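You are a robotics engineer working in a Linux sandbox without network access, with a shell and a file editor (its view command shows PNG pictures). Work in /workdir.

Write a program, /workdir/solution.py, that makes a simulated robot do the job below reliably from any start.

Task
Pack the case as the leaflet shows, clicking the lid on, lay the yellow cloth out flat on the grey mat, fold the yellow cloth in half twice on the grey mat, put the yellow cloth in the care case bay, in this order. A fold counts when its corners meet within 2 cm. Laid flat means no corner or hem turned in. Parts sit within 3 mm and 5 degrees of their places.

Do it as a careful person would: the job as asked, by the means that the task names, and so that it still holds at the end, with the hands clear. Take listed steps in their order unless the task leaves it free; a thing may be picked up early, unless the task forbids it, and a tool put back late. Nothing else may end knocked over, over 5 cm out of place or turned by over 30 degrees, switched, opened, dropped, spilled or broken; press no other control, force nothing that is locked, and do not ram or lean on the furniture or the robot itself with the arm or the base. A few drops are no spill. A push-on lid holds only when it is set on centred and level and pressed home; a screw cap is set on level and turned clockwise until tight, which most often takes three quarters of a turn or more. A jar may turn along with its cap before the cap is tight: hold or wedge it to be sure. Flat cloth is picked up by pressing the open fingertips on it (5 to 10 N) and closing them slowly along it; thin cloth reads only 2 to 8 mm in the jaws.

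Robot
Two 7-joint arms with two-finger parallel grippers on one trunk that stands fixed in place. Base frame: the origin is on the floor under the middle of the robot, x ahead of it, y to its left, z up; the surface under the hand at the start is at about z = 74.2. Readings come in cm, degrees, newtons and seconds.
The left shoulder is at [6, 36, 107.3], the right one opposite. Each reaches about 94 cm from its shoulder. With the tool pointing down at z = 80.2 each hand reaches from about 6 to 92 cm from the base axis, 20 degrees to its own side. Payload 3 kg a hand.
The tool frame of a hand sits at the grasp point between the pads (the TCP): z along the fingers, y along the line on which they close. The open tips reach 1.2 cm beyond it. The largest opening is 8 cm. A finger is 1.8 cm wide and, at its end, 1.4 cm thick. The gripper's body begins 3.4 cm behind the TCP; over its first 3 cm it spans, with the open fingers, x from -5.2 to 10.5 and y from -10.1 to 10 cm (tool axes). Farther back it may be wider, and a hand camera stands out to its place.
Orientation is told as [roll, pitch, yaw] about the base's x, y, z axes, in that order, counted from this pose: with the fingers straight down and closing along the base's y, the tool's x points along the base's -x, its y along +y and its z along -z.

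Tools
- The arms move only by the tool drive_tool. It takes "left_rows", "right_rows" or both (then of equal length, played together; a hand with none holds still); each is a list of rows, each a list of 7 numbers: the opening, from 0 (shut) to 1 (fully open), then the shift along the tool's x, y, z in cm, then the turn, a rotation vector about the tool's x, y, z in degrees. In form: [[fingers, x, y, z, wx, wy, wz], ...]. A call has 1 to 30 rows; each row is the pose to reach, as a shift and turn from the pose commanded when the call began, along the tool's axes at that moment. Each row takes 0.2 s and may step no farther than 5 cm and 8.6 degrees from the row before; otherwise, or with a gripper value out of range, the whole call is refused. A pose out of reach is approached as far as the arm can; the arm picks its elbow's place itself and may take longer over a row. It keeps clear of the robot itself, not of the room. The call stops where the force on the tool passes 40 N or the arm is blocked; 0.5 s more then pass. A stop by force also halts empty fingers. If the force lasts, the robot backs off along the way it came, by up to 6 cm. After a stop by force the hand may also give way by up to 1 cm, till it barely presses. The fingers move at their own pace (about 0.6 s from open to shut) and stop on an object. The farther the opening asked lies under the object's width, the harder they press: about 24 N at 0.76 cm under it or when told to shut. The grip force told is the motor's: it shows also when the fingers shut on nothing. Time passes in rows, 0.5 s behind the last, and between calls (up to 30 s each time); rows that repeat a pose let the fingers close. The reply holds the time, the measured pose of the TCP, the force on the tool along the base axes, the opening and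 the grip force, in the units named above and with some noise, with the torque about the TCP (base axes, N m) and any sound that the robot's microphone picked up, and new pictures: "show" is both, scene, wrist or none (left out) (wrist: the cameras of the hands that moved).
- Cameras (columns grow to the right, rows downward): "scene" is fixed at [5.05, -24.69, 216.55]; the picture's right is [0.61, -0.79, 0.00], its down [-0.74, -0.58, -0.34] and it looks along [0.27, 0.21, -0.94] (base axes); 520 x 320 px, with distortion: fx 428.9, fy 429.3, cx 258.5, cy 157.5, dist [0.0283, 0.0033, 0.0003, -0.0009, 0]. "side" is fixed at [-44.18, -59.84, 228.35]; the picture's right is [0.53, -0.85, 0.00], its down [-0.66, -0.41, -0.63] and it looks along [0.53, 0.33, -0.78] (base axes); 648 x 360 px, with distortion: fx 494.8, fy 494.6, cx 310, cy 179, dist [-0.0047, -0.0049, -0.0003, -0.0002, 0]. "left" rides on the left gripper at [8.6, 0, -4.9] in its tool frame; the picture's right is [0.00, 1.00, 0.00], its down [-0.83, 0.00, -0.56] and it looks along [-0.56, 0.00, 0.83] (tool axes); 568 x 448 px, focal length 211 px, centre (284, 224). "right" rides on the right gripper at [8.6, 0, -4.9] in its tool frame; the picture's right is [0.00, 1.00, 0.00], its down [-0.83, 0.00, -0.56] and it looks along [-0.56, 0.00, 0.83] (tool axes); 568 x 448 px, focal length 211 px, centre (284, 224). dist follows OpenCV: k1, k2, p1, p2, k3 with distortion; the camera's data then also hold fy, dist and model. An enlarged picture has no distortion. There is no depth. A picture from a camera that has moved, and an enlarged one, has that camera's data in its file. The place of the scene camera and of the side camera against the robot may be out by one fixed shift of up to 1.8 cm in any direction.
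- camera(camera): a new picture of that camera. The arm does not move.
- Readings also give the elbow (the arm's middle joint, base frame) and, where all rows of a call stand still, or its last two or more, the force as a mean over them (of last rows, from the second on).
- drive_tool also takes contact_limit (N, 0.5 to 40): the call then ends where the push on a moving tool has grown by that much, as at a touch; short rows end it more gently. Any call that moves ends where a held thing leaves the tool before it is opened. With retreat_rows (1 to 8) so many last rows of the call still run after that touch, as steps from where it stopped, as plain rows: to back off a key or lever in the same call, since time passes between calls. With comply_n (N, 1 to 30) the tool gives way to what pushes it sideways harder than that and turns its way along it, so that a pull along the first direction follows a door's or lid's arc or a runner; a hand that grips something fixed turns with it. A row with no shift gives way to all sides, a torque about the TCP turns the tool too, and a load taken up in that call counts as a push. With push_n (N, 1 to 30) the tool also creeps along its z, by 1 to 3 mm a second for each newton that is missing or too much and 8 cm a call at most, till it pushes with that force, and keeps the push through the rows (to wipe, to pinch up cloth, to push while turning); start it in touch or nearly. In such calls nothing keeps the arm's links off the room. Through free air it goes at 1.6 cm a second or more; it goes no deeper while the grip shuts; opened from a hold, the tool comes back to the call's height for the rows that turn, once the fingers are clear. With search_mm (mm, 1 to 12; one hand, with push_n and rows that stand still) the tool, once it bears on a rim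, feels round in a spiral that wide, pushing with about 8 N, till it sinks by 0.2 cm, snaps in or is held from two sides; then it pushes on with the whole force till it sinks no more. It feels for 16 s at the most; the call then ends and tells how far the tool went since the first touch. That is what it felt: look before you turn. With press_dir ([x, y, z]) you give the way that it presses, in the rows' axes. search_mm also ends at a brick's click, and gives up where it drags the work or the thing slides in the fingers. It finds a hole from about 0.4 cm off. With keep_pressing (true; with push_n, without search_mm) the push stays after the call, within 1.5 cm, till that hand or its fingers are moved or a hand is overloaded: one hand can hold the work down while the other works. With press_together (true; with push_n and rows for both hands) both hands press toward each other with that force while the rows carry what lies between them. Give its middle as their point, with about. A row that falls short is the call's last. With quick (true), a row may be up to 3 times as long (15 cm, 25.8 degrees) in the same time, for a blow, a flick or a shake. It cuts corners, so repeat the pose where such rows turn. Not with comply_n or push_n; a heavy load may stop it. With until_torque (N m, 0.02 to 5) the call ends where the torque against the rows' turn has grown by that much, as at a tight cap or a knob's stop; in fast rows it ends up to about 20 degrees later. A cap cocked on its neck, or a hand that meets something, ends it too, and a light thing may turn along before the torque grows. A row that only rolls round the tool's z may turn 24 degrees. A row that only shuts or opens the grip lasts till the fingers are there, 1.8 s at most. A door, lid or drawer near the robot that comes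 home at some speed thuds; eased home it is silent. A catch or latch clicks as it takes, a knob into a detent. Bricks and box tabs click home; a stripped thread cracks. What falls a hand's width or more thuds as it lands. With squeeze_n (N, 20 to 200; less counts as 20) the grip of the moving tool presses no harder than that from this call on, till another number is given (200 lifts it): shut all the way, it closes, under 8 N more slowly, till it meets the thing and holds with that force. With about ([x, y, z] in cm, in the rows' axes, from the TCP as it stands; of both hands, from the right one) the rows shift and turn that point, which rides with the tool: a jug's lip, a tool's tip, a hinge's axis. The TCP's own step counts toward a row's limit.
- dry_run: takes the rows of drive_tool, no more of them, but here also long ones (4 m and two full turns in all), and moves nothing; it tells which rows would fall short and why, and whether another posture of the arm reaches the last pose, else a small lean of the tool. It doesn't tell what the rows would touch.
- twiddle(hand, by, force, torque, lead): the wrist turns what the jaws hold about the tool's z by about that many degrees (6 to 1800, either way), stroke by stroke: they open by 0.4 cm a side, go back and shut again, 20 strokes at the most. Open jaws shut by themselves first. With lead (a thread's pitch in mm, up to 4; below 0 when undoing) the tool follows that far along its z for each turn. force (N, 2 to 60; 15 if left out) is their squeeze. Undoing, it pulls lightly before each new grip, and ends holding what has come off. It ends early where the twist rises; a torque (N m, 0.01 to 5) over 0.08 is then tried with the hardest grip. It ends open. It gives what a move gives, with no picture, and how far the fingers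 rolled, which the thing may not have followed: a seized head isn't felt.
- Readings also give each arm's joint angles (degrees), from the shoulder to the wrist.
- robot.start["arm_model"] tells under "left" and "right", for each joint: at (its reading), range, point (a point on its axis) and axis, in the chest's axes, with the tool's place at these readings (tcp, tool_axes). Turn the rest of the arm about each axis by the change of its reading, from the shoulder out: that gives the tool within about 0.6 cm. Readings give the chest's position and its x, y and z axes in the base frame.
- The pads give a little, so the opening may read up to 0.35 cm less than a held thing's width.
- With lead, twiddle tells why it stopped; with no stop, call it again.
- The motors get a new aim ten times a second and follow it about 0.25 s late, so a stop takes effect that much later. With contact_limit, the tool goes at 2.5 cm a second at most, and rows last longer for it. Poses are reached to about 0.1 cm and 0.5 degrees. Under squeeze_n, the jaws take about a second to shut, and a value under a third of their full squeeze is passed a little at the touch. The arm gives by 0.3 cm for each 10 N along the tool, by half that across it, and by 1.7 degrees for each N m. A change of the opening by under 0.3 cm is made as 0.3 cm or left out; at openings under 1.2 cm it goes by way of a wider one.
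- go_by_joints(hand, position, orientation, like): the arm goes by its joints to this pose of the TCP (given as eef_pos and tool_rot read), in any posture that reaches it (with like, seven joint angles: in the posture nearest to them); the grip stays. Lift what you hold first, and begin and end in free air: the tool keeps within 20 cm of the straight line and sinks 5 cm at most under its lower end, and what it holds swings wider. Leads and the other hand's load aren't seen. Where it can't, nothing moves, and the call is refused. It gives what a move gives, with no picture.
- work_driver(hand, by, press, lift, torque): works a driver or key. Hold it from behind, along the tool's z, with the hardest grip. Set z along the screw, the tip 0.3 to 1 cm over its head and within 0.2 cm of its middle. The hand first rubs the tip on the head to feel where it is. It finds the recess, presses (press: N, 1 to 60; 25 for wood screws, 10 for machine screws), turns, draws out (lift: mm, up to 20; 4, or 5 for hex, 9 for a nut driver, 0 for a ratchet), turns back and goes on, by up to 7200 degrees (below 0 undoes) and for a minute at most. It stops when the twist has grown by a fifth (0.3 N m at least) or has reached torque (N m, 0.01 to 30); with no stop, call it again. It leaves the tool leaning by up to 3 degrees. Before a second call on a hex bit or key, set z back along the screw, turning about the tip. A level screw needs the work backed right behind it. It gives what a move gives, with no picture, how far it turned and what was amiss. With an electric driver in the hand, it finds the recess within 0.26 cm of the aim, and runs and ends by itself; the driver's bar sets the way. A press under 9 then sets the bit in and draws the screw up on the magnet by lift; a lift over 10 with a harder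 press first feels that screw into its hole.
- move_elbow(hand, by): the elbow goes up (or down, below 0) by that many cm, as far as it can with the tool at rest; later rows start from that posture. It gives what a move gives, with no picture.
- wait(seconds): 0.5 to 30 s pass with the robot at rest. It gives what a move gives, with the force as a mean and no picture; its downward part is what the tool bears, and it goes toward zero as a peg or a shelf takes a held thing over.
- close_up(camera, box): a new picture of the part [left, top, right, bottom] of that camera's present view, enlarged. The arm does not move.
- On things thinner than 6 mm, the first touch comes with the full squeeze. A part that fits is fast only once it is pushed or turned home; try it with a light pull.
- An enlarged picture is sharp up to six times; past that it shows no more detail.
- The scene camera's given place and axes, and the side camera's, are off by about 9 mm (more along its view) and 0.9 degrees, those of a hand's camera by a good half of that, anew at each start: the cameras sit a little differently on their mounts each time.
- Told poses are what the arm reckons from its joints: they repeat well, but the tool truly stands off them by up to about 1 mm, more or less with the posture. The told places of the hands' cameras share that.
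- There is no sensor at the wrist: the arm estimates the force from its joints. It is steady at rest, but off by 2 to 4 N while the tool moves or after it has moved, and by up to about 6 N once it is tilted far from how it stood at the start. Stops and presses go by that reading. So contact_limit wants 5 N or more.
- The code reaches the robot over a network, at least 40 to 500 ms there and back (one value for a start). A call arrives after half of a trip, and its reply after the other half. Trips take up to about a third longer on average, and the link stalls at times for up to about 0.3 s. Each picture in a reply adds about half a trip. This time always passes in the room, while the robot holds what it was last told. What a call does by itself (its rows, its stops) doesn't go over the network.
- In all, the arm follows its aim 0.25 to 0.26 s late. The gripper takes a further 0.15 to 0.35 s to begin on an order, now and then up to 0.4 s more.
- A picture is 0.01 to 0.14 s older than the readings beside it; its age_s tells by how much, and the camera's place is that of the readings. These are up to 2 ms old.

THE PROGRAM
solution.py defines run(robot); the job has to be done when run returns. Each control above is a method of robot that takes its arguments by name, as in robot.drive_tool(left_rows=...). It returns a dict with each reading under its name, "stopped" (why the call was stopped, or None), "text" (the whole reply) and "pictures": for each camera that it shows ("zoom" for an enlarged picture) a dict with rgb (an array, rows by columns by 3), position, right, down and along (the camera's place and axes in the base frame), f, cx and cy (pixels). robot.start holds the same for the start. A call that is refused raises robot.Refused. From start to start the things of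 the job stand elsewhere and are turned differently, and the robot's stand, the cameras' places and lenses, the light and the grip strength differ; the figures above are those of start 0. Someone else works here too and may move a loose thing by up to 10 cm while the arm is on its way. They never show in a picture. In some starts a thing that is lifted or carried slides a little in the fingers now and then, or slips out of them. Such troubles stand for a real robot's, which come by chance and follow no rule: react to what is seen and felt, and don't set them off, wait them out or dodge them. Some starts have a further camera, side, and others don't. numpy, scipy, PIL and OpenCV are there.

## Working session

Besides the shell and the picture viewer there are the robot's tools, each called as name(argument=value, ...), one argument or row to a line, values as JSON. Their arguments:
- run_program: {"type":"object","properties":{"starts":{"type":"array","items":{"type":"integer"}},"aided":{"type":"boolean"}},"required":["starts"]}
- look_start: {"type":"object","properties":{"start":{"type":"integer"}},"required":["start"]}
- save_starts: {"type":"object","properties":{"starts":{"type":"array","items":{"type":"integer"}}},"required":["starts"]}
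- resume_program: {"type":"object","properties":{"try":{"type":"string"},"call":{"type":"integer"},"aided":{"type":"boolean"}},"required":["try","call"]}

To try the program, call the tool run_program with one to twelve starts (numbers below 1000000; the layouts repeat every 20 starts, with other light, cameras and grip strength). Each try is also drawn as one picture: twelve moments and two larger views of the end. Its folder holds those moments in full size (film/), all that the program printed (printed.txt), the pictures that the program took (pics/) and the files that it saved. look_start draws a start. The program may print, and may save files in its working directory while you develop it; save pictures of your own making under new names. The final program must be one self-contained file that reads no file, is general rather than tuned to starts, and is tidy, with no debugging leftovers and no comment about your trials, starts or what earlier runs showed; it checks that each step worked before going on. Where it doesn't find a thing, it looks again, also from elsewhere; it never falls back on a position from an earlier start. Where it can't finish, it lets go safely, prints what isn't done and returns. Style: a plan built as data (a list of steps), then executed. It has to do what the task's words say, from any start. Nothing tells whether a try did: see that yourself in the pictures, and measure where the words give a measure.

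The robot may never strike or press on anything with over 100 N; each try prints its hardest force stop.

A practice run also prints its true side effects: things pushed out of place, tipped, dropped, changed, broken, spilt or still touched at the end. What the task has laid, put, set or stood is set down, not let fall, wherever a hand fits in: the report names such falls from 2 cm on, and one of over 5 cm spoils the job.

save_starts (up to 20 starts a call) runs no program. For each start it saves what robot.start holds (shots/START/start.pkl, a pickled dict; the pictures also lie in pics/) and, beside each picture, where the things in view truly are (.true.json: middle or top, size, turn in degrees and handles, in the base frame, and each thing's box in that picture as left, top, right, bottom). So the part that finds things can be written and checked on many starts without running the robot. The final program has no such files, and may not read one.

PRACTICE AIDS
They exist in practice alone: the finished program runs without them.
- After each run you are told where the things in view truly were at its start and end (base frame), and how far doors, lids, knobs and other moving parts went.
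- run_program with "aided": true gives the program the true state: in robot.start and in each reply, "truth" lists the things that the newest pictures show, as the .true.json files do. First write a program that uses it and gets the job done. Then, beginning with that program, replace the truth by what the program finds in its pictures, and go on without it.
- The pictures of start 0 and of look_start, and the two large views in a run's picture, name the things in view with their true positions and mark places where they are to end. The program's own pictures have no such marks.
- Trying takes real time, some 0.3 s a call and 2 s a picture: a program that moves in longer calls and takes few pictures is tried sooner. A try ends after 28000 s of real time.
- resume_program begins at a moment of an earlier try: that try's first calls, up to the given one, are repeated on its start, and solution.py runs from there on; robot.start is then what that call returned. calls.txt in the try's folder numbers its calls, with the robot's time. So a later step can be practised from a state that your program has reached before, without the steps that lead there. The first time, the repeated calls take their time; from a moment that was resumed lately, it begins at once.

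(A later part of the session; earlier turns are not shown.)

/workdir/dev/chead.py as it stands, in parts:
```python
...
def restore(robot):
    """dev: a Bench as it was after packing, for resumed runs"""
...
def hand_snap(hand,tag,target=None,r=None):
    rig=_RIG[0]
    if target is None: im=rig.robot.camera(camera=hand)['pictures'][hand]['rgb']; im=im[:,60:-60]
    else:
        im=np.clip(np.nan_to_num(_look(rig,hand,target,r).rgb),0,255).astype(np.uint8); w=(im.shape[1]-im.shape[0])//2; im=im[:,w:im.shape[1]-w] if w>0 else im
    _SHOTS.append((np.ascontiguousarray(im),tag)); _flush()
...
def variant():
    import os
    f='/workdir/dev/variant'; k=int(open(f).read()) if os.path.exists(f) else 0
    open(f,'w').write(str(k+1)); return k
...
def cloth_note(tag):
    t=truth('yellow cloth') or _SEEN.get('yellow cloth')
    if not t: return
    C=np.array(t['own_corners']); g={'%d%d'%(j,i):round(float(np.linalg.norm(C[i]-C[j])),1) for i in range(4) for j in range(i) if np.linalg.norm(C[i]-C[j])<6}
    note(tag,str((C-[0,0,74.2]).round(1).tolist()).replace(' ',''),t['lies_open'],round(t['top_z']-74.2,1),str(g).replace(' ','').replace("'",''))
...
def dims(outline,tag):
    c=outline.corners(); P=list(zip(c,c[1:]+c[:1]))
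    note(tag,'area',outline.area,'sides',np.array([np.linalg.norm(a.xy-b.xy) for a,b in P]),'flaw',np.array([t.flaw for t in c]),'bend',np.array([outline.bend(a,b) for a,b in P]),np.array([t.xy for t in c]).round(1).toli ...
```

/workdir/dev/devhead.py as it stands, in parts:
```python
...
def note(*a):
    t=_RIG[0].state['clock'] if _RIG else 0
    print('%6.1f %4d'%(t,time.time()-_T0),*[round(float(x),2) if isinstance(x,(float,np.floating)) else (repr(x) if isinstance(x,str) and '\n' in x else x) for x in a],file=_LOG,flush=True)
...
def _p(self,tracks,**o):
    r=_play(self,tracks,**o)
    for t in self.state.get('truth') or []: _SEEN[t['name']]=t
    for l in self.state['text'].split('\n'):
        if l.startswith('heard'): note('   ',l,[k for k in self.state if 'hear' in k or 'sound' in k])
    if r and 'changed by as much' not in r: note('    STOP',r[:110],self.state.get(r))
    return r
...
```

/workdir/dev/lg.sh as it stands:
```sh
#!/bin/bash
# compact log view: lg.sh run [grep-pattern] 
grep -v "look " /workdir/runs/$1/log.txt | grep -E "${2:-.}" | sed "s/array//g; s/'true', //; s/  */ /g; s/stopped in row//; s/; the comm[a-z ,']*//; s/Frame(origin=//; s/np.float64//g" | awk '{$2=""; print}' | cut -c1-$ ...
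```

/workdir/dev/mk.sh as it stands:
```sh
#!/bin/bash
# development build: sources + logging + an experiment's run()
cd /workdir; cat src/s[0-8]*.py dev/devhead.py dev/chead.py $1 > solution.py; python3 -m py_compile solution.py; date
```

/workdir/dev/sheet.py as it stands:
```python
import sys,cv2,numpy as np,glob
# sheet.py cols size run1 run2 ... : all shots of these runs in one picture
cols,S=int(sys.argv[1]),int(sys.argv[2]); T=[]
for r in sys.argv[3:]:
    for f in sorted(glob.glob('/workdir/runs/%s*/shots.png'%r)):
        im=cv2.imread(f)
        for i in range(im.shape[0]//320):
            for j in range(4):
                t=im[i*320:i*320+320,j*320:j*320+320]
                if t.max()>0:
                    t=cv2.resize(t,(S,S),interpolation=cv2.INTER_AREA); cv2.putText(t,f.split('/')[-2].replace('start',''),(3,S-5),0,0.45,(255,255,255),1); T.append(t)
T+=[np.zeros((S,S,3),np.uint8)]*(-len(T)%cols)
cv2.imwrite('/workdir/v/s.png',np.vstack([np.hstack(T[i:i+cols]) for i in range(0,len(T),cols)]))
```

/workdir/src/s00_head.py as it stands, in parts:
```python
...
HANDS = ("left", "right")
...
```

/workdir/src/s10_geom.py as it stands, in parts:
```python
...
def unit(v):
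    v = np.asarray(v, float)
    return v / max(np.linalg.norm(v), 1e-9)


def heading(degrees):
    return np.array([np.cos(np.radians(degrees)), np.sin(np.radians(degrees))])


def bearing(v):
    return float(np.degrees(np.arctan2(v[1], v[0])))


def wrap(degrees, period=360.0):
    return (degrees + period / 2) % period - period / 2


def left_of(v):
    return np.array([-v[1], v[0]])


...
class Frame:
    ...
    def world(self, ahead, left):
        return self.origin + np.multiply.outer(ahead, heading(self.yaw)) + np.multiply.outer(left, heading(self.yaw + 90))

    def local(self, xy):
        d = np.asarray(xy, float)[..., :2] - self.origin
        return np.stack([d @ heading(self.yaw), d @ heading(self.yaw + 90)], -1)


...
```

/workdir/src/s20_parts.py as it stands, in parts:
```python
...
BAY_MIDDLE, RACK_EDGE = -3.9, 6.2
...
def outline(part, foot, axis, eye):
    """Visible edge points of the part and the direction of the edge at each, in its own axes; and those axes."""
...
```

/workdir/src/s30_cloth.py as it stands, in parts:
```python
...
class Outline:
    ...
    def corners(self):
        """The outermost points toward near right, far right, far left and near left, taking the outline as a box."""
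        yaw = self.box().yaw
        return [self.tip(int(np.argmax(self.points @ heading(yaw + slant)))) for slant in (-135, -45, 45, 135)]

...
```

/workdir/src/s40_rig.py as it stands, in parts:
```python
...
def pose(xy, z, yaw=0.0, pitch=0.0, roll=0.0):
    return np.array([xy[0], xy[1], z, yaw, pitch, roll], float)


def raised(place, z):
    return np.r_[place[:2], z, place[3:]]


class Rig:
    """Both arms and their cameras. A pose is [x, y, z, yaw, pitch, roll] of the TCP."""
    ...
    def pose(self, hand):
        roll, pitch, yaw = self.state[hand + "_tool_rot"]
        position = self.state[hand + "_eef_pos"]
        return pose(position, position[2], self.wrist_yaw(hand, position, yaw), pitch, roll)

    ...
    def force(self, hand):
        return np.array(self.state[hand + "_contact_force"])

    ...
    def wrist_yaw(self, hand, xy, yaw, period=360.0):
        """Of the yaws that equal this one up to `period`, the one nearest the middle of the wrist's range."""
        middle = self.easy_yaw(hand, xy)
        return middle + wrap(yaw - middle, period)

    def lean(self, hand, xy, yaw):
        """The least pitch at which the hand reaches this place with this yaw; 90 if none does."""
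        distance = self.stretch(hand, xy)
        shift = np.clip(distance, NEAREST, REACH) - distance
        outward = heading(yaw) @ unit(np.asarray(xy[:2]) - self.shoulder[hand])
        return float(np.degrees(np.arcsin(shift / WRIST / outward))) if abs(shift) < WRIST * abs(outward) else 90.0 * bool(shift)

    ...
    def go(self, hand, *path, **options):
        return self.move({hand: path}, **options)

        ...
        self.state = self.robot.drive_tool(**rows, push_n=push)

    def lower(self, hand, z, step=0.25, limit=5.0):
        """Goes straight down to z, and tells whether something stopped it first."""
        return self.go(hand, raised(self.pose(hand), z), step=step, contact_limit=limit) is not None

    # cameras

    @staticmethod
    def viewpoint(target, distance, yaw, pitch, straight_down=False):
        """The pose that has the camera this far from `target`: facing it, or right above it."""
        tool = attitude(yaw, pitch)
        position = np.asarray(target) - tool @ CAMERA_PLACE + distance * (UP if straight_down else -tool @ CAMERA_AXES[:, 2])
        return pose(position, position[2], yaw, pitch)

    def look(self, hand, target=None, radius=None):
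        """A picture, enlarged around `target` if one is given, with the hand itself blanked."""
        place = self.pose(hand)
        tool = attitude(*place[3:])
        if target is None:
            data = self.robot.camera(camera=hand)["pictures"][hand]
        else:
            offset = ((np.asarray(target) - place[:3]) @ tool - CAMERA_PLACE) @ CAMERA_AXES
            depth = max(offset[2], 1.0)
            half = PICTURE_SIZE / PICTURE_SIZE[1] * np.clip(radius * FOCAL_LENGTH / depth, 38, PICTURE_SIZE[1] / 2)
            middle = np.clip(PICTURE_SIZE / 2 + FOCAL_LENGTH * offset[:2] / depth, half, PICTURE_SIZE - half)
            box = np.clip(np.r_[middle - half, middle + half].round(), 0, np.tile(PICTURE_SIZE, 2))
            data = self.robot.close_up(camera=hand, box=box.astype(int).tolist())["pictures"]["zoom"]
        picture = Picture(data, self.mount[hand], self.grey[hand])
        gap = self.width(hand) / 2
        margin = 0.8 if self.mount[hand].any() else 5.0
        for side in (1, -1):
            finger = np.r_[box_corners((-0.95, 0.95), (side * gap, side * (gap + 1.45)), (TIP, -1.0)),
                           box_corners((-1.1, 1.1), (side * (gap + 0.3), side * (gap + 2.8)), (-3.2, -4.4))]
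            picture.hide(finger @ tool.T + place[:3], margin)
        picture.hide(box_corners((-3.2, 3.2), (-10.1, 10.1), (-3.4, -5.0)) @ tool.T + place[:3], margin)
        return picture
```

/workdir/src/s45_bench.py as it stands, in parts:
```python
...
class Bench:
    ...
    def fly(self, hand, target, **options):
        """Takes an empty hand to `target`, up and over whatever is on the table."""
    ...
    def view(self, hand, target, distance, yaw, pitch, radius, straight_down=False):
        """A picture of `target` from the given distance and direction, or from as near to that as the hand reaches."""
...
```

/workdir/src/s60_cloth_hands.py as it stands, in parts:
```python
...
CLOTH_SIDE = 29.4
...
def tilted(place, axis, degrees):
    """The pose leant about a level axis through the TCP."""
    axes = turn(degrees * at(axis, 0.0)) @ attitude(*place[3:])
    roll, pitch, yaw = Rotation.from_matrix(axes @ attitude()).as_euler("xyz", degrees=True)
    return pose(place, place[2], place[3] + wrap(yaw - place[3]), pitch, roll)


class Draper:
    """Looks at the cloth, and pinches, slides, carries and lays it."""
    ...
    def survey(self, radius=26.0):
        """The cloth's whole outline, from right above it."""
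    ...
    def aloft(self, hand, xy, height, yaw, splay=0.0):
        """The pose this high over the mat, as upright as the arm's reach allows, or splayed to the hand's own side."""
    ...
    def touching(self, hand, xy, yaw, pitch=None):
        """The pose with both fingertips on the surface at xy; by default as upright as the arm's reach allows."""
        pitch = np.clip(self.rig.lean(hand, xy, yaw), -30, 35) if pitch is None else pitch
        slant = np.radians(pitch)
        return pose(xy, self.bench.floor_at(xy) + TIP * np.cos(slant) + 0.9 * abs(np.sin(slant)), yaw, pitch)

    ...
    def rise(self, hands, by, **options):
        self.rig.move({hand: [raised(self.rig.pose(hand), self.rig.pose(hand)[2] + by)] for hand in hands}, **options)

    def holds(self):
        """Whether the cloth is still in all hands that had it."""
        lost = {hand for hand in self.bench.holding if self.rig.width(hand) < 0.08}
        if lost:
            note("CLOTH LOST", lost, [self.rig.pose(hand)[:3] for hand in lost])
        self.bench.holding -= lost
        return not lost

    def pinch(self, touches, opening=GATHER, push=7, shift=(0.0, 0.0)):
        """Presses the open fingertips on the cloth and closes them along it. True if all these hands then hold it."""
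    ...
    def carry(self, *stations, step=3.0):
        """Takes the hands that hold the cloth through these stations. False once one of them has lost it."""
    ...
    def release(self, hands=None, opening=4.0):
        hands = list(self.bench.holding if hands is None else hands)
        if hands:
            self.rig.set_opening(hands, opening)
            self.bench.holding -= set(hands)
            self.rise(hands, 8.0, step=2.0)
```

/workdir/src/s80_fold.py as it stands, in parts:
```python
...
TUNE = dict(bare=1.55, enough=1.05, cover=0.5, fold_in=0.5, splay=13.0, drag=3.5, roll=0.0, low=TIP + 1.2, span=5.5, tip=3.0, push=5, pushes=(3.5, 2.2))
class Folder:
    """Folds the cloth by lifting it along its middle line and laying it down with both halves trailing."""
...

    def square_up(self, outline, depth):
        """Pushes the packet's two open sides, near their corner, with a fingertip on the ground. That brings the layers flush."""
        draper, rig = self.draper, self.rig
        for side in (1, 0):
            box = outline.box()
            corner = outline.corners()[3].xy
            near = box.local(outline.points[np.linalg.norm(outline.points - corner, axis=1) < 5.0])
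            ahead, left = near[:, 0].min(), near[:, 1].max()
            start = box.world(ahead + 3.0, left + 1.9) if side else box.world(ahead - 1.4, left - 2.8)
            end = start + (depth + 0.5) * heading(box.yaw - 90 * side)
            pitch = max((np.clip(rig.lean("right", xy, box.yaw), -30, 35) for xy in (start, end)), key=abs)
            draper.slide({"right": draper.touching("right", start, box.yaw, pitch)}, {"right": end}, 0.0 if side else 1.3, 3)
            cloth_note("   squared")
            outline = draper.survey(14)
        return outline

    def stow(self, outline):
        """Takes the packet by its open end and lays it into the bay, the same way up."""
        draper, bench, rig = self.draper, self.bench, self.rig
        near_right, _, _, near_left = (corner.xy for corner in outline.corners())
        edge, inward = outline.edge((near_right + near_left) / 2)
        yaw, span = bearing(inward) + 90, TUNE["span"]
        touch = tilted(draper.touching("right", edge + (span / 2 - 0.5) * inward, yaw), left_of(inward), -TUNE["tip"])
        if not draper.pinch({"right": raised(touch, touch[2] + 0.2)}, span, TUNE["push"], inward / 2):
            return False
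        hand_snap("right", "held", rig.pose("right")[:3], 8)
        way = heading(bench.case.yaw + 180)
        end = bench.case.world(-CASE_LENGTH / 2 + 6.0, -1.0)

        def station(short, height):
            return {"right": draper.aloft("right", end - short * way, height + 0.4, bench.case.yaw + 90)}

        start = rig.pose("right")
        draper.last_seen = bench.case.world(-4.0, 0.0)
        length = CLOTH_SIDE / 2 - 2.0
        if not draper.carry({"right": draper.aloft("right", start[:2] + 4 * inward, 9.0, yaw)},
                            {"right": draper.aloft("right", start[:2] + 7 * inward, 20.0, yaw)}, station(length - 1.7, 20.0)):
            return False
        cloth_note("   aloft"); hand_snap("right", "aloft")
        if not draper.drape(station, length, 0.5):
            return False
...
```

View /workdir/v/s.png

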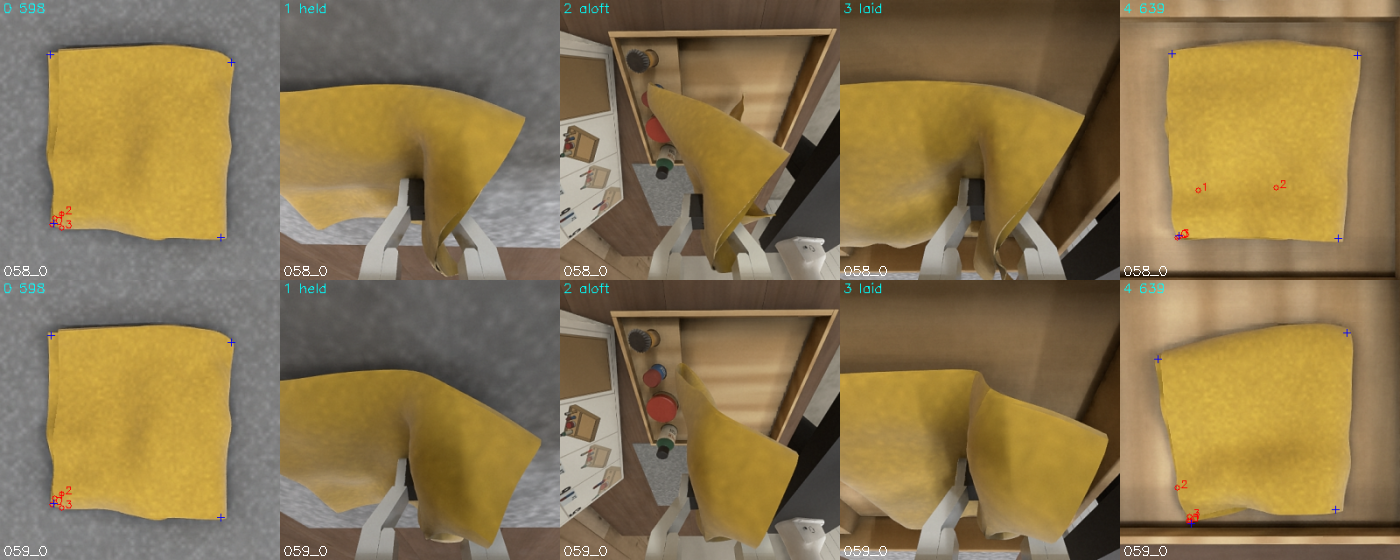

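```bash
cd /workdir && python3 - <<'EOF'
s=open('src/s80_fold.py').read()
i=s.index('    def square_up(self')
s=s[:i]+'''    def square_up(self, outline, depth):
        """Takes the packet's four free corners between the open fingers, just over the ground, and nudges them flush."""
        draper, rig, opening = self.draper, self.rig, 4.0
        box = outline.box()
        outward = heading(box.yaw + 135)
        near = box.local(outline.points[np.linalg.norm(outline.points - outline.corners()[3].xy, axis=1) < 6.0])
        contact = box.world(near[:, 0].min(), near[:, 1].max()) - (opening / 2 - 0.9) * outward
        yaw = rig.wrist_yaw("right", contact, bearing(outward))
        ahead = contact - depth * outward
        pitch = max((np.clip(rig.lean("right", xy, yaw), -30, 35) for xy in (contact + outward, ahead)), key=abs)
        start, end = (draper.touching("right", xy, yaw, pitch) + [0, 0, 0.15, 0, 0, 0] for xy in (contact + 0.8 * outward, ahead))
        rig.opening["right"] = opening
        self.bench.fly("right", raised(start, self.bench.table + 6))
        rig.go("right", start, step=0.5, rest=1, contact_limit=8)
        rig.go("right", end, step=0.5, rest=1)
        rig.go("right", start + 0.3 * (end - start), step=1.0, rest=1)
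        draper.rise(["right"], 6.0, step=2.0)
        cloth_note("   squared")

    def stow(self, outline):
        """Takes the packet by its open end and lays it into the bay, the same way up."""
        draper, bench, rig = self.draper, self.bench, self.rig
        near_right, _, _, near_left = (corner.xy for corner in outline.corners())
        edge, inward = outline.edge((near_right + near_left) / 2)
        yaw, span = bearing(inward) + 90, TUNE["span"]
        touch = tilted(draper.touching("right", edge + (span / 2 - 0.5) * inward, yaw), left_of(inward), -TUNE["tip"])
        if not draper.pinch({"right": raised(touch, touch[2] + 0.2)}, span, TUNE["push"], inward / 2):
            return False
        hand_snap("right", "held", rig.pose("right")[:3], 8)
        way = heading(bench.case.yaw + 180)
        length = CLOTH_SIDE / 2 - span + 1.0
        end = bench.case.world(RACK_EDGE - 1.5 - 0.8 * length, -1.0)

        def station(short, height):
            return {"right": draper.aloft("right", end - short * way, height + 0.4, bench.case.yaw + 90)}

        start = rig.pose("right")
        draper.last_seen = bench.case.world(-4.0, 0.0)
        if not draper.carry({"right": draper.aloft("right", start[:2] + 2 * inward, 7.0, yaw)},
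                            {"right": draper.aloft("right", start[:2] + 3 * inward, 18.0, yaw)}, station(0.6 * length, 18.0)):
            return False
        cloth_note("   aloft"); hand_snap("right", "aloft")
        if not draper.carry(station(0.6 * length, length + 2.5), station(0.3 * length, length - 0.5), station(0.0, TUNE["drop"]), step=1.5):
            return False
        cloth_note("   laid")
        hand_snap("right", "laid", rig.pose("right")[:3], 8)
        draper.release(opening=8.0)
        return True
'''
open('src/s80_fold.py','w').write(s)
EOF
cat > dev/c2.py <<'EOF'
TRY='009_start0'
def run(robot):
    bench=restore(robot); dr=Draper(bench); f=Folder(dr); rig=bench.rig; dr.last_seen=bench.mat.origin+[-1,2.5]
    v=variant(); TUNE.update([dict(span=8.,tip=2.2,push=6,drop=4.6),dict(span=7.0,tip=2.2,push=7,drop=3.8)][v])
    o=dr.survey(14)
    if not f.stow(o): return
    o=dr.survey(14); dims(o,'stowed')
    f.square_up(o,2.6); o=dr.survey(14)
EOF
dev/mk.sh dev/c2.py; rm -f dev/variant
```

```text
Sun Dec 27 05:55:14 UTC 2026
```

resume_program(
  try="056_start0",
  call=295,
  aided=true,
)

```text
start 0: the program ran to its end; ended at 658 s after 33 calls; force stops 0; side effects: none; picture: runs/060_start0/film.png
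truly, at the start (base frame, cm): polish bottle middle [37.8, 37.2, 78.4], turned -79.0 degrees; wax tin middle [44.9, 41.0, 75.8], turned 169.0 degrees; rouge stick middle [46.4, 23.5, 77.0], turned -100.0 degrees; wax brush middle [54.3, 19.7, 77.8], turned 28.0 degrees; red lid middle [35.2, 18.0, 74.6], turned -126.0 degrees; yellow cloth middle [58.6, 31.5, 75.8], its own corners [[55.6, 42.4, 74.1], [55.5, 33.3, 74.1], [69.1, 23.7, 74.1], [48.5, 27.6, 74.1]], 30% lying open; grey mat top [51.0, -3.5, 74.2], turned -90.0 degrees; care case bay top [44.1, -36.0, 74.6], turned -90.0 degrees; pine care case middle [48.0, -36.0, 75.7], turned -90.0 degrees; leaflet middle [79.4, -28.9, 87.3], turned -107.0 degrees
truly, at the end (base frame, cm): polish bottle middle [58.0, -27.4, 78.9], turned -80.0 degrees; wax tin middle [58.1, -33.9, 76.4], turned -42.0 degrees; rouge stick middle [58.0, -40.1, 77.6], turned -100.0 degrees; wax brush middle [58.0, -44.9, 78.4], turned -22.0 degrees; red lid middle [58.1, -33.9, 77.9], turned -126.0 degrees; yellow cloth middle [46.5, -36.0, 76.1], its own corners [[40.5, -30.5, 74.7], [40.9, -30.4, 74.7], [46.1, -32.9, 74.7], [40.9, -30.4, 74.9]], 21% lying open; grey mat top [51.0, -3.5, 74.2], turned -90.0 degrees; care case bay top [44.1, -36.0, 74.6], turned -90.0 degrees; pine care case middle [48.0, -36.0, 75.7], turned -90.0 degrees; leaflet middle [79.4, -28.9, 87.3], turned -107.0 degrees
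```

resume_program(
  try="056_start0",
  call=295,
  aided=true,
)

```text
start 0: the program ran to its end; ended at 657 s after 33 calls; force stops 0; side effects: none; picture: runs/061_start0/film.png
truly, at the start (base frame, cm): polish bottle middle [37.8, 37.2, 78.4], turned -79.0 degrees; wax tin middle [44.9, 41.0, 75.8], turned 169.0 degrees; rouge stick middle [46.4, 23.5, 77.0], turned -100.0 degrees; wax brush middle [54.3, 19.7, 77.8], turned 28.0 degrees; red lid middle [35.2, 18.0, 74.6], turned -126.0 degrees; yellow cloth middle [58.6, 31.5, 75.8], its own corners [[55.6, 42.4, 74.1], [55.5, 33.3, 74.1], [69.1, 23.7, 74.1], [48.5, 27.6, 74.1]], 30% lying open; grey mat top [51.0, -3.5, 74.2], turned -90.0 degrees; care case bay top [44.1, -36.0, 74.6], turned -90.0 degrees; pine care case middle [48.0, -36.0, 75.7], turned -90.0 degrees; leaflet middle [79.4, -28.9, 87.3], turned -107.0 degrees
truly, at the end (base frame, cm): polish bottle middle [58.0, -27.4, 78.9], turned -80.0 degrees; wax tin middle [58.1, -33.9, 76.4], turned -42.0 degrees; rouge stick middle [58.0, -40.1, 77.6], turned -100.0 degrees; wax brush middle [58.0, -44.9, 78.4], turned -22.0 degrees; red lid middle [58.1, -33.9, 77.9], turned -126.0 degrees; yellow cloth middle [47.0, -36.4, 75.9], its own corners [[41.0, -31.0, 74.7], [41.3, -33.5, 74.7], [43.0, -30.4, 74.7], [41.2, -31.2, 74.8]], 21% lying open; grey mat top [51.0, -3.5, 74.2], turned -90.0 degrees; care case bay top [44.1, -36.0, 74.6], turned -90.0 degrees; pine care case middle [48.0, -36.0, 75.7], turned -90.0 degrees; leaflet middle [79.4, -28.9, 87.3], turned -107.0 degrees
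```

```bash
cd /workdir && for r in 060 061; do dev/lg.sh ${r}_start0 'press|stow|pinch|laid|STOP|aloft|LOST|squ' 150; done; python3 dev/sheet.py 6 240 060_start0 061_start0
```

```text
607.4  press ('r', ([46.55, -1.49, 80.3 , 0. ]), ([-0.03, -0. , 0.15]), (2.9))
614.0  pinch [('right', 0.77)]
614.0  pinched [[47.1,3.7,1.1],[47.0,3.8,0.8],[46.9,4.2,0.9],[47.5,3.7,2.0]] 0.17 4.8 {01:0.3,02:0.6,12:0.4,03:1.0,13:1.3,23:1.3}
622.4  aloft [[47.2,-32.1,17.3],[47.1,-32.0,16.8],[47.1,-31.3,17.2],[47.5,-32.0,18.1]] 0.08 21.6 {01:0.5,02:0.8,12:0.8,03:0.9,13:1.4,23:1.2}
629.5  laid [[42.8,-32.0,3.7],[42.7,-32.0,3.2],[42.8,-31.4,3.5],[43.0,-32.0,4.5]] 0.14 8.0 {01:0.5,02:0.6,12:0.7,03:0.8,13:1.3,23:1.2}
637.5  stowed area 182.85 sides [11.99 14.77 11.83 11.89] flaw [2.13 0.41 0.75 0.55] bend [1.14 0.82 0.91 0.86] [[40.6, -42.0], [52.5, -43.7], [52.2, 
637.5  stowed [[40.2,-30.1,0.5],[40.7,-29.9,0.5],[45.0,-32.1,0.4],[40.6,-30.4,0.8]] 0.22 4.1 {01:0.5,02:5.2,12:4.8,03:0.6,13:0.6,23:4.7}
651.5  squared [[40.5,-30.5,0.5],[40.9,-30.4,0.5],[46.1,-32.9,0.5],[40.9,-30.4,0.7]] 0.21 4.0 {01:0.4,12:5.8,03:0.5,13:0.2,23:5.8}
607.4  press ('r', ([46.06, -1.41, 80.42, 0. ]), ([ 0.07, -0.03, 0.08]), (2.6))
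614.0  pinch [('right', 0.59)]
614.0  pinched [[45.7,3.5,1.2],[45.7,3.0,0.9],[45.5,3.8,0.1],[46.2,3.2,1.8]] 0.2 5.2 {01:0.6,02:1.2,12:1.1,03:0.8,13:1.0,23:1.9}
622.3  aloft [[47.9,-31.6,17.5],[48.2,-32.0,17.4],[47.2,-31.9,16.1],[48.3,-32.0,18.0]] 0.09 21.4 {01:0.5,02:1.6,12:1.6,03:0.8,13:0.6,23:2.2}
629.5  laid [[42.8,-31.6,3.1],[43.0,-32.1,3.1],[43.8,-30.4,0.7],[43.0,-32.1,3.7]] 0.17 7.3 {01:0.5,02:2.9,12:3.0,03:0.8,13:0.6,23:3.5}
637.0  stowed area 189.77 sides [13.27 13.97 11.43 12.87] flaw [1.24 1.45 0.86 0.52] bend [0.81 1.3 0.43 0.81] [[40.1, -42.7], [53.4, -43.2], [52.5, -
637.0  stowed [[40.4,-30.2,0.5],[40.4,-32.4,0.5],[42.2,-30.0,0.6],[40.6,-30.6,0.8]] 0.22 3.5 {01:2.2,02:1.8,12:3.0,03:0.5,13:1.8,23:1.7}
651.1  squared [[41.0,-31.0,0.5],[41.3,-33.5,0.5],[43.0,-30.4,0.5],[41.2,-31.2,0.6]] 0.21 3.7 {01:2.5,02:2.1,12:3.5,03:0.3,13:2.3,23:2.0}
```

View /workdir/v/s.png

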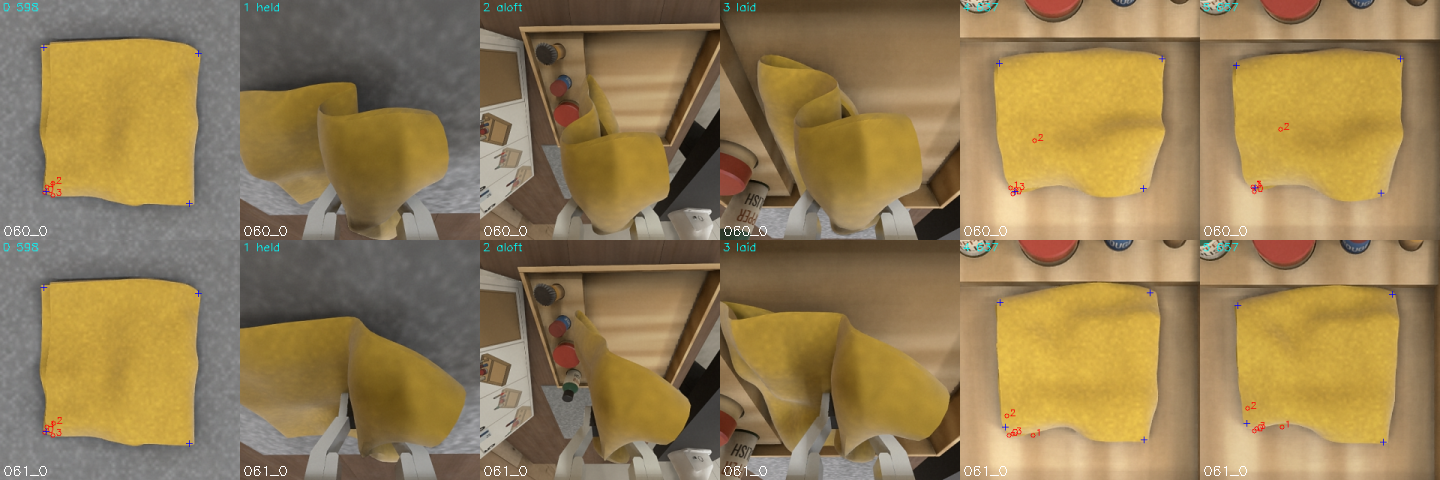

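```bash
cd /workdir && python3 - <<'EOF'
s=open('src/s80_fold.py').read()
i=s.index('    def square_up(self')
s=s[:i]+'''    @staticmethod
    def free_corner(outline):
        """Where the packet's two open sides meet, and the way out along its diagonal."""
        box = outline.box()
        near = box.local(outline.points[np.linalg.norm(outline.points - outline.corners()[3].xy, axis=1) < 6.0])
        return box.world(near[:, 0].min(), near[:, 1].max()), heading(box.yaw + 135)

    def square_up(self, outline, depth):
        """Takes the packet's four free corners between the open fingers, just over the ground, and nudges them flush."""
        draper, rig, opening = self.draper, self.rig, 4.0
        corner, outward = self.free_corner(outline)
        contact = corner - (opening / 2 - 0.9) * outward
        yaw = rig.wrist_yaw("right", contact, bearing(outward))
        ahead = contact - depth * outward
        pitch = max((np.clip(rig.lean("right", xy, yaw), -30, 35) for xy in (contact + outward, ahead)), key=abs)
        start, end = (draper.touching("right", xy, yaw, pitch) + [0, 0, 0.15, 0, 0, 0] for xy in (contact + 0.8 * outward, ahead))
        rig.opening["right"] = opening
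        self.bench.fly("right", raised(start, self.bench.table + 6))
        rig.go("right", start, step=0.5, rest=1, contact_limit=8)
        rig.go("right", end, step=0.5, rest=1)
        rig.go("right", start + 0.3 * (end - start), step=1.0, rest=1)
        draper.rise(["right"], 6.0, step=2.0)
        cloth_note("   squared")

    def stow(self, outline):
        """Takes the packet by its four free corners and lays it into the bay, the same way up."""
        draper, bench, rig = self.draper, self.bench, self.rig
        corner, outward = self.free_corner(outline)
        depth = TUNE["depth"]
        if not draper.pinch({"right": draper.touching("right", corner - depth * outward, bearing(outward))}, min(8.0, 2 * depth + 2.4), 4):
            return False
        way, length = heading(bench.case.yaw + 135), 18.5
        start, end = rig.pose("right"), bench.case.world(-10.0, 7.0)

        def arc(place, way, angle, tow=0.0):
            short = length * (1 - np.sin(np.radians(angle))) + tow * (1 - angle / 83)
            return draper.aloft("right", place - short * way, 0.4 + length * np.cos(np.radians(angle)), bearing(way) % 360)

        draper.last_seen = bench.case.world(BAY_MIDDLE, 0.0)
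        up = [arc(start[:2], outward, angle, -2.0) for angle in (75, 60, 45, 30, 15)]
        down = [arc(end, way, angle, TUNE["tow"]) for angle in (8, 15, 30, 45, 60, 72, 83)]
        rig.go("right", *up, raised(up[-1], bench.table + length + 8), step=3.0, smooth=True)
        rig.go("right", raised(down[0], bench.table + length + 8), step=2.5, smooth=True, rest=4)
        cloth_note("   aloft"); hand_snap("right", "aloft")
        if TUNE.get("side"):
            bench.view("left", rig.pose("right")[:3] - [0, 0, 10], 45, -90, 50, 16); hand_snap("left", "side", rig.pose("right")[:3] - [0, 0, 10], 16)
        rig.go("right", *down, step=1.5, smooth=True, rest=1)
        if not draper.holds():
            return False
        cloth_note("   laid"); hand_snap("right", "laid")
        if TUNE["dither"]:
            shake = np.r_[left_of(way), 0, 0, 0, 0]
            rig.go("right", *[down[-1] + k * shake for k in (1, -1, 1, -1, 0.5, 0)], step=2.0, rest=1)
            cloth_note("   shaken"); hand_snap("right", "shaken")
        draper.release(opening=4.0)
        return True
'''
open('src/s80_fold.py','w').write(s)
EOF
cat > dev/c2.py <<'EOF'
TRY='009_start0'
def run(robot):
    bench=restore(robot); dr=Draper(bench); f=Folder(dr); rig=bench.rig; dr.last_seen=bench.mat.origin+[-1,2.5]
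    v=variant(); TUNE.update([dict(depth=2.5,tow=0.5,dither=0,side=1),dict(depth=2.8,tow=0.5,dither=1)][v])
    o=dr.survey(14)
    if not f.stow(o): return
    o=dr.survey(14); dims(o,'stowed')
EOF
dev/mk.sh dev/c2.py; rm -f dev/variant
```

```text
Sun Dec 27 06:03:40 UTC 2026
```

resume_program(
  try="056_start0",
  call=295,
  aided=true,
)

```text
start 0: the program ran to its end; ended at 661 s after 29 calls; force stops 1, the hardest at 40 N; side effects: none; picture: runs/062_start0/film.png
truly, at the start (base frame, cm): polish bottle middle [37.8, 37.2, 78.4], turned -79.0 degrees; wax tin middle [44.9, 41.0, 75.8], turned 169.0 degrees; rouge stick middle [46.4, 23.5, 77.0], turned -100.0 degrees; wax brush middle [54.3, 19.7, 77.8], turned 28.0 degrees; red lid middle [35.2, 18.0, 74.6], turned -126.0 degrees; yellow cloth middle [58.6, 31.5, 75.8], its own corners [[55.6, 42.4, 74.1], [55.5, 33.3, 74.1], [69.1, 23.7, 74.1], [48.5, 27.6, 74.1]], 30% lying open; grey mat top [51.0, -3.5, 74.2], turned -90.0 degrees; care case bay top [44.1, -36.0, 74.6], turned -90.0 degrees; pine care case middle [48.0, -36.0, 75.7], turned -90.0 degrees; leaflet middle [79.4, -28.9, 87.3], turned -107.0 degrees
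truly, at the end (base frame, cm): polish bottle middle [58.0, -27.4, 78.9], turned -80.0 degrees; wax tin middle [58.1, -33.9, 76.4], turned -42.0 degrees; rouge stick middle [58.0, -40.1, 77.6], turned -100.0 degrees; wax brush middle [58.0, -44.9, 78.4], turned -22.0 degrees; red lid middle [58.1, -33.9, 77.9], turned -126.0 degrees; yellow cloth middle [43.0, -33.6, 75.9], its own corners [[37.2, -27.1, 74.7], [37.4, -27.5, 74.7], [38.4, -27.8, 74.7], [37.4, -26.3, 76.0]], 21% lying open; grey mat top [51.0, -3.5, 74.2], turned -90.0 degrees; care case bay top [44.1, -36.0, 74.6], turned -90.0 degrees; pine care case middle [48.0, -36.0, 75.7], turned -90.0 degrees; leaflet middle [79.4, -28.9, 87.3], turned -107.0 degrees
```

resume_program(
  try="056_start0",
  call=295,
  aided=true,
)

```text
start 0: the program ran to its end; ended at 643 s after 24 calls; force stops 1, the hardest at 40 N; side effects: none; picture: runs/063_start0/film.png
truly, at the start (base frame, cm): polish bottle middle [37.8, 37.2, 78.4], turned -79.0 degrees; wax tin middle [44.9, 41.0, 75.8], turned 169.0 degrees; rouge stick middle [46.4, 23.5, 77.0], turned -100.0 degrees; wax brush middle [54.3, 19.7, 77.8], turned 28.0 degrees; red lid middle [35.2, 18.0, 74.6], turned -126.0 degrees; yellow cloth middle [58.6, 31.5, 75.8], its own corners [[55.6, 42.4, 74.1], [55.5, 33.3, 74.1], [69.1, 23.7, 74.1], [48.5, 27.6, 74.1]], 30% lying open; grey mat top [51.0, -3.5, 74.2], turned -90.0 degrees; care case bay top [44.1, -36.0, 74.6], turned -90.0 degrees; pine care case middle [48.0, -36.0, 75.7], turned -90.0 degrees; leaflet middle [79.4, -28.9, 87.3], turned -107.0 degrees
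truly, at the end (base frame, cm): polish bottle middle [58.0, -27.4, 78.9], turned -80.0 degrees; wax tin middle [58.1, -33.9, 76.4], turned -42.0 degrees; rouge stick middle [58.0, -40.1, 77.6], turned -100.0 degrees; wax brush middle [58.0, -44.9, 78.4], turned -22.0 degrees; red lid middle [58.1, -33.9, 77.9], turned -126.0 degrees; yellow cloth middle [42.6, -33.7, 76.0], its own corners [[36.9, -27.7, 74.7], [37.3, -27.7, 74.9], [37.8, -28.3, 75.0], [36.6, -27.5, 76.1]], 20% lying open; grey mat top [51.0, -3.5, 74.2], turned -90.0 degrees; care case bay top [44.1, -36.0, 74.6], turned -90.0 degrees; pine care case middle [48.0, -36.0, 75.7], turned -90.0 degrees; leaflet middle [79.4, -28.9, 87.3], turned -107.0 degrees
```

```bash
cd /workdir && for r in 062 063; do dev/lg.sh ${r}_start0 'press|stow|pinch|laid|STOP|aloft|LOST|squ|shak' 150; done; python3 dev/sheet.py 5 280 062_start0 063_start0
```

```text
610.0  press ('r', ([ 45.04, 4.43, 134.03, 0. ]), ([-0.07, -0.01, 0.01]), (3.7))
615.8  pinch [('right', 0.49)]
615.8  pinched [[44.0,5.4,0.9],[44.2,5.2,0.7],[44.7,4.8,1.3],[43.9,5.4,2.3]] 0.22 4.1 {01:0.3,02:1.0,12:0.9,03:1.4,13:1.6,23:1.4}
624.1  aloft [[48.5,-39.5,25.2],[48.7,-39.7,25.1],[49.3,-40.1,25.6],[48.5,-39.6,26.6]] 0.14 28.1 {01:0.3,02:1.1,12:0.9,03:1.4,13:1.5,23:1.4}
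629.6  STOP left hand out of reach, approached as far as the arm can row 18 (row 18: the arm would meet the other arm; short by 2.1 cm and 3.0 degrees
630.5  STOP left hand out of reach, approached as far as the arm can row 1 (row 1: the arm would meet the other arm; short by 3.4 cm and 0.0 degrees)
638.1  STOP left hand out of reach, approached as far as the arm can row 16 (row 16: the arm would meet the other arm; short by 3.0 cm and 2.0 degrees
647.3  laid [[37.3,-28.0,1.4],[37.5,-28.2,1.2],[38.0,-28.6,1.9],[37.2,-28.0,3.0]] 0.2 5.0 {01:0.3,02:1.0,12:0.9,03:1.6,13:1.8,23:1.5}
661.0  stowed area 183.29 sides [14.04 13.87 9.54 14. ] flaw [0.25 0.73 2.06 1.16] bend [0.61 1.69 0.36 0.51] [[35.9, -40.1], [49.9, -40.6], [46.8, -2
661.0  stowed [[37.2,-27.1,0.5],[37.4,-27.5,0.5],[38.4,-27.8,0.5],[37.4,-26.3,1.8]] 0.21 4.6 {01:0.4,02:1.4,12:1.0,03:1.5,13:1.8,23:2.2}
610.0  press ('r', ([ 45.24, 4.24, 133.86, 0. ]), ([0.08, 0.09, 0.01]), (3.4))
616.2  pinch [('right', 0.4)]
616.2  pinched [[44.0,5.7,2.1],[43.7,5.4,1.1],[44.7,4.9,1.2],[45.2,4.6,3.8]] 0.21 4.2 {01:1.1,02:1.4,12:1.1,03:2.4,13:3.2,23:2.7}
624.6  aloft [[48.4,-39.1,26.3],[48.2,-39.4,25.3],[49.2,-39.9,25.3],[49.7,-40.2,28.0]] 0.13 28.3 {01:1.1,02:1.5,12:1.1,03:2.4,13:3.2,23:2.8}
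630.8  laid [[36.9,-27.7,2.6],[36.7,-27.9,1.6],[37.7,-28.5,1.7],[38.2,-28.7,4.3]] 0.18 5.3 {01:1.0,02:1.4,12:1.2,03:2.4,13:3.2,23:2.7}
633.1  shaken [[36.9,-27.7,2.7],[36.7,-28.0,1.7],[37.7,-28.5,1.7],[38.2,-28.8,4.4]] 0.19 5.3 {01:1.1,02:1.5,12:1.1,03:2.4,13:3.2,23:2.8}
642.4  stowed area 160.2 sides [14.59 14.35 10.32 11.11] flaw [0.38 0.41 1.98 4.08] bend [0.65 1.44 2.84 1. ] [[35.2, -38.2], [49.6, -40.5], [46.9, -2
642.4  stowed [[36.9,-27.7,0.5],[37.3,-27.7,0.7],[37.8,-28.3,0.8],[36.6,-27.5,1.9]] 0.2 4.3 {01:0.4,02:1.1,12:0.8,03:1.4,13:1.4,23:1.8}
```

View /workdir/v/s.png

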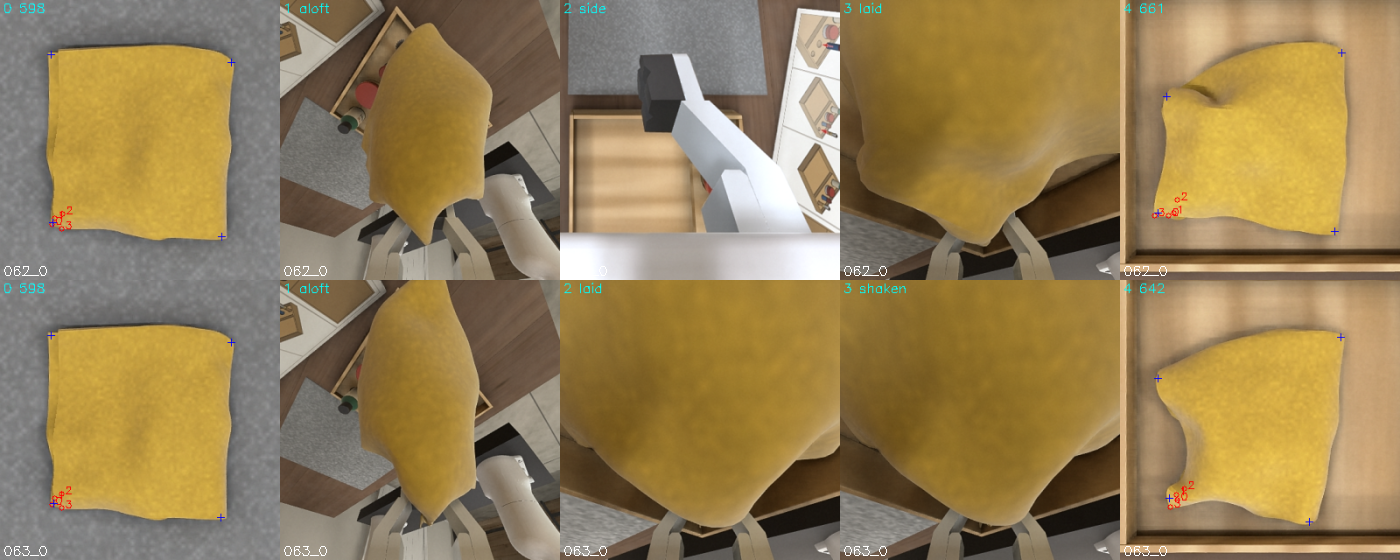

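```bash
cd /workdir && tail -25 runs/063_start0/calls.txt | head -12 | tr '\n' ';'; tail -1 runs/062_start0/calls.txt; tail -1 runs/063_start0/calls.txt; python3 - <<'EOF'
s=open('dev/devhead.py').read()
s+='''
_ca=Rig.close_along
def _c(self,*a,**k):
    _ca(self,*a,**k)
    if self.state['stopped']: note('    STOP close',self.state['stopped'][:110])
Rig.close_along=_c
'''
s=s.replace("if r and 'changed by as much' not in r:","if r and ('changed by as much' not in r or max(np.linalg.norm(self.force(h)) for h in HANDS)>30):")
open('dev/devhead.py','w').write(s)
EOF
cat > dev/c2.py <<'EOF'
TRY='009_start0'
def run(robot):
    bench=restore(robot); dr=Draper(bench); f=Folder(dr); rig=bench.rig; dr.last_seen=bench.case.world(-5.,2.)
    def pat(o):
        nr,fr,fl,nl=(c.xy for c in o.corners())
        other=min((nr,fl),key=lambda c:np.linalg.norm(c-nl)); along=unit(other-nl); mid=(other+nl)/2; inward=unit(o.centre-mid)
        yaw=rig.wrist_yaw('right',mid,bearing(along),180); yaw=0. if abs(wrap(yaw,180))<45 else 90.
        t=dr.touching('right',mid+4.5*inward,yaw); rig.opening['right']=3.
        bench.fly('right',raised(t,t[2]+6)); rig.go('right',raised(t,t[2]+.9),step=1.,rest=1); cloth_note('  down'); dr.rise(['right'],6,step=2.); cloth_note('  patted')
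    v=variant()
    for step in ('vpv','pv')[v]:
        o=dr.survey(14)
        f.square_up(o,2.0) if step=='v' else pat(o)
    o=dr.survey(14); dims(o,'end')
EOF
dev/mk.sh dev/c2.py; rm -f dev/variant
```

```text
295 597.2 s close_up;296 597.5 s camera;297 598.7 s drive_tool;298 598.9 s close_up;299 603.2 s drive_tool;300 604.8 s drive_tool;301 606.2 s drive_tool;302 608.1 s drive_tool;303 610.0 s drive_tool;304 611.7 s drive_tool;305 613.8 s drive_tool;306 615.1 s drive_tool;324 661.2 s close_up
319 642.6 s close_up
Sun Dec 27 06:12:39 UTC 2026
```

resume_program(
  try="062_start0",
  call=324,
  aided=true,
)

```text
start 0: the program ran to its end; ended at 715 s after 29 calls; force stops 5, the hardest at 61 N; side effects: none; picture: runs/064_start0/film.png
truly, at the start (base frame, cm): polish bottle middle [37.8, 37.2, 78.4], turned -79.0 degrees; wax tin middle [44.9, 41.0, 75.8], turned 169.0 degrees; rouge stick middle [46.4, 23.5, 77.0], turned -100.0 degrees; wax brush middle [54.3, 19.7, 77.8], turned 28.0 degrees; red lid middle [35.2, 18.0, 74.6], turned -126.0 degrees; yellow cloth middle [58.6, 31.5, 75.8], its own corners [[55.6, 42.4, 74.1], [55.5, 33.3, 74.1], [69.1, 23.7, 74.1], [48.5, 27.6, 74.1]], 30% lying open; grey mat top [51.0, -3.5, 74.2], turned -90.0 degrees; care case bay top [44.1, -36.0, 74.6], turned -90.0 degrees; pine care case middle [48.0, -36.0, 75.7], turned -90.0 degrees; leaflet middle [79.4, -28.9, 87.3], turned -107.0 degrees
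truly, at the end (base frame, cm): polish bottle middle [59.9, -29.4, 78.9], turned -81.0 degrees; wax tin middle [59.7, -35.9, 76.4], turned -44.0 degrees; rouge stick middle [59.5, -42.1, 77.6], turned -101.0 degrees; wax brush middle [59.3, -46.9, 78.4], turned -23.0 degrees; red lid middle [59.7, -35.9, 77.9], turned -127.0 degrees; yellow cloth middle [44.6, -35.3, 75.6], its own corners [[38.6, -28.2, 74.7], [39.1, -28.4, 74.7], [40.0, -29.3, 74.7], [38.7, -27.9, 75.2]], 22% lying open; grey mat top [51.0, -3.5, 74.2], turned -90.0 degrees; care case bay top [45.7, -37.6, 74.6], turned -91.0 degrees; pine care case middle [49.6, -37.7, 75.7], turned -91.0 degrees; leaflet middle [79.4, -28.9, 87.3], turned -107.0 degrees
```

resume_program(
  try="063_start0",
  call=319,
  aided=true,
)

```text
start 0: the program ran to its end; ended at 678 s after 20 calls; force stops 3, the hardest at 56 N; side effects: none; picture: runs/065_start0/film.png
truly, at the start (base frame, cm): polish bottle middle [37.8, 37.2, 78.4], turned -79.0 degrees; wax tin middle [44.9, 41.0, 75.8], turned 169.0 degrees; rouge stick middle [46.4, 23.5, 77.0], turned -100.0 degrees; wax brush middle [54.3, 19.7, 77.8], turned 28.0 degrees; red lid middle [35.2, 18.0, 74.6], turned -126.0 degrees; yellow cloth middle [58.6, 31.5, 75.8], its own corners [[55.6, 42.4, 74.1], [55.5, 33.3, 74.1], [69.1, 23.7, 74.1], [48.5, 27.6, 74.1]], 30% lying open; grey mat top [51.0, -3.5, 74.2], turned -90.0 degrees; care case bay top [44.1, -36.0, 74.6], turned -90.0 degrees; pine care case middle [48.0, -36.0, 75.7], turned -90.0 degrees; leaflet middle [79.4, -28.9, 87.3], turned -107.0 degrees
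truly, at the end (base frame, cm): polish bottle middle [58.3, -27.9, 78.9], turned -80.0 degrees; wax tin middle [58.3, -34.4, 76.4], turned -43.0 degrees; rouge stick middle [58.3, -40.6, 77.6], turned -100.0 degrees; wax brush middle [58.2, -45.4, 78.4], turned -21.0 degrees; red lid middle [58.3, -34.4, 77.9], turned -126.0 degrees; yellow cloth middle [42.7, -34.2, 75.6], its own corners [[36.3, -27.6, 74.7], [37.5, -27.9, 74.9], [38.9, -28.0, 75.3], [35.7, -27.9, 75.7]], 22% lying open; grey mat top [51.0, -3.5, 74.2], turned -90.0 degrees; care case bay top [44.3, -36.4, 74.6], turned -90.0 degrees; pine care case middle [48.3, -36.4, 75.7], turned -90.0 degrees; leaflet middle [79.4, -28.9, 87.3], turned -107.0 degrees
```

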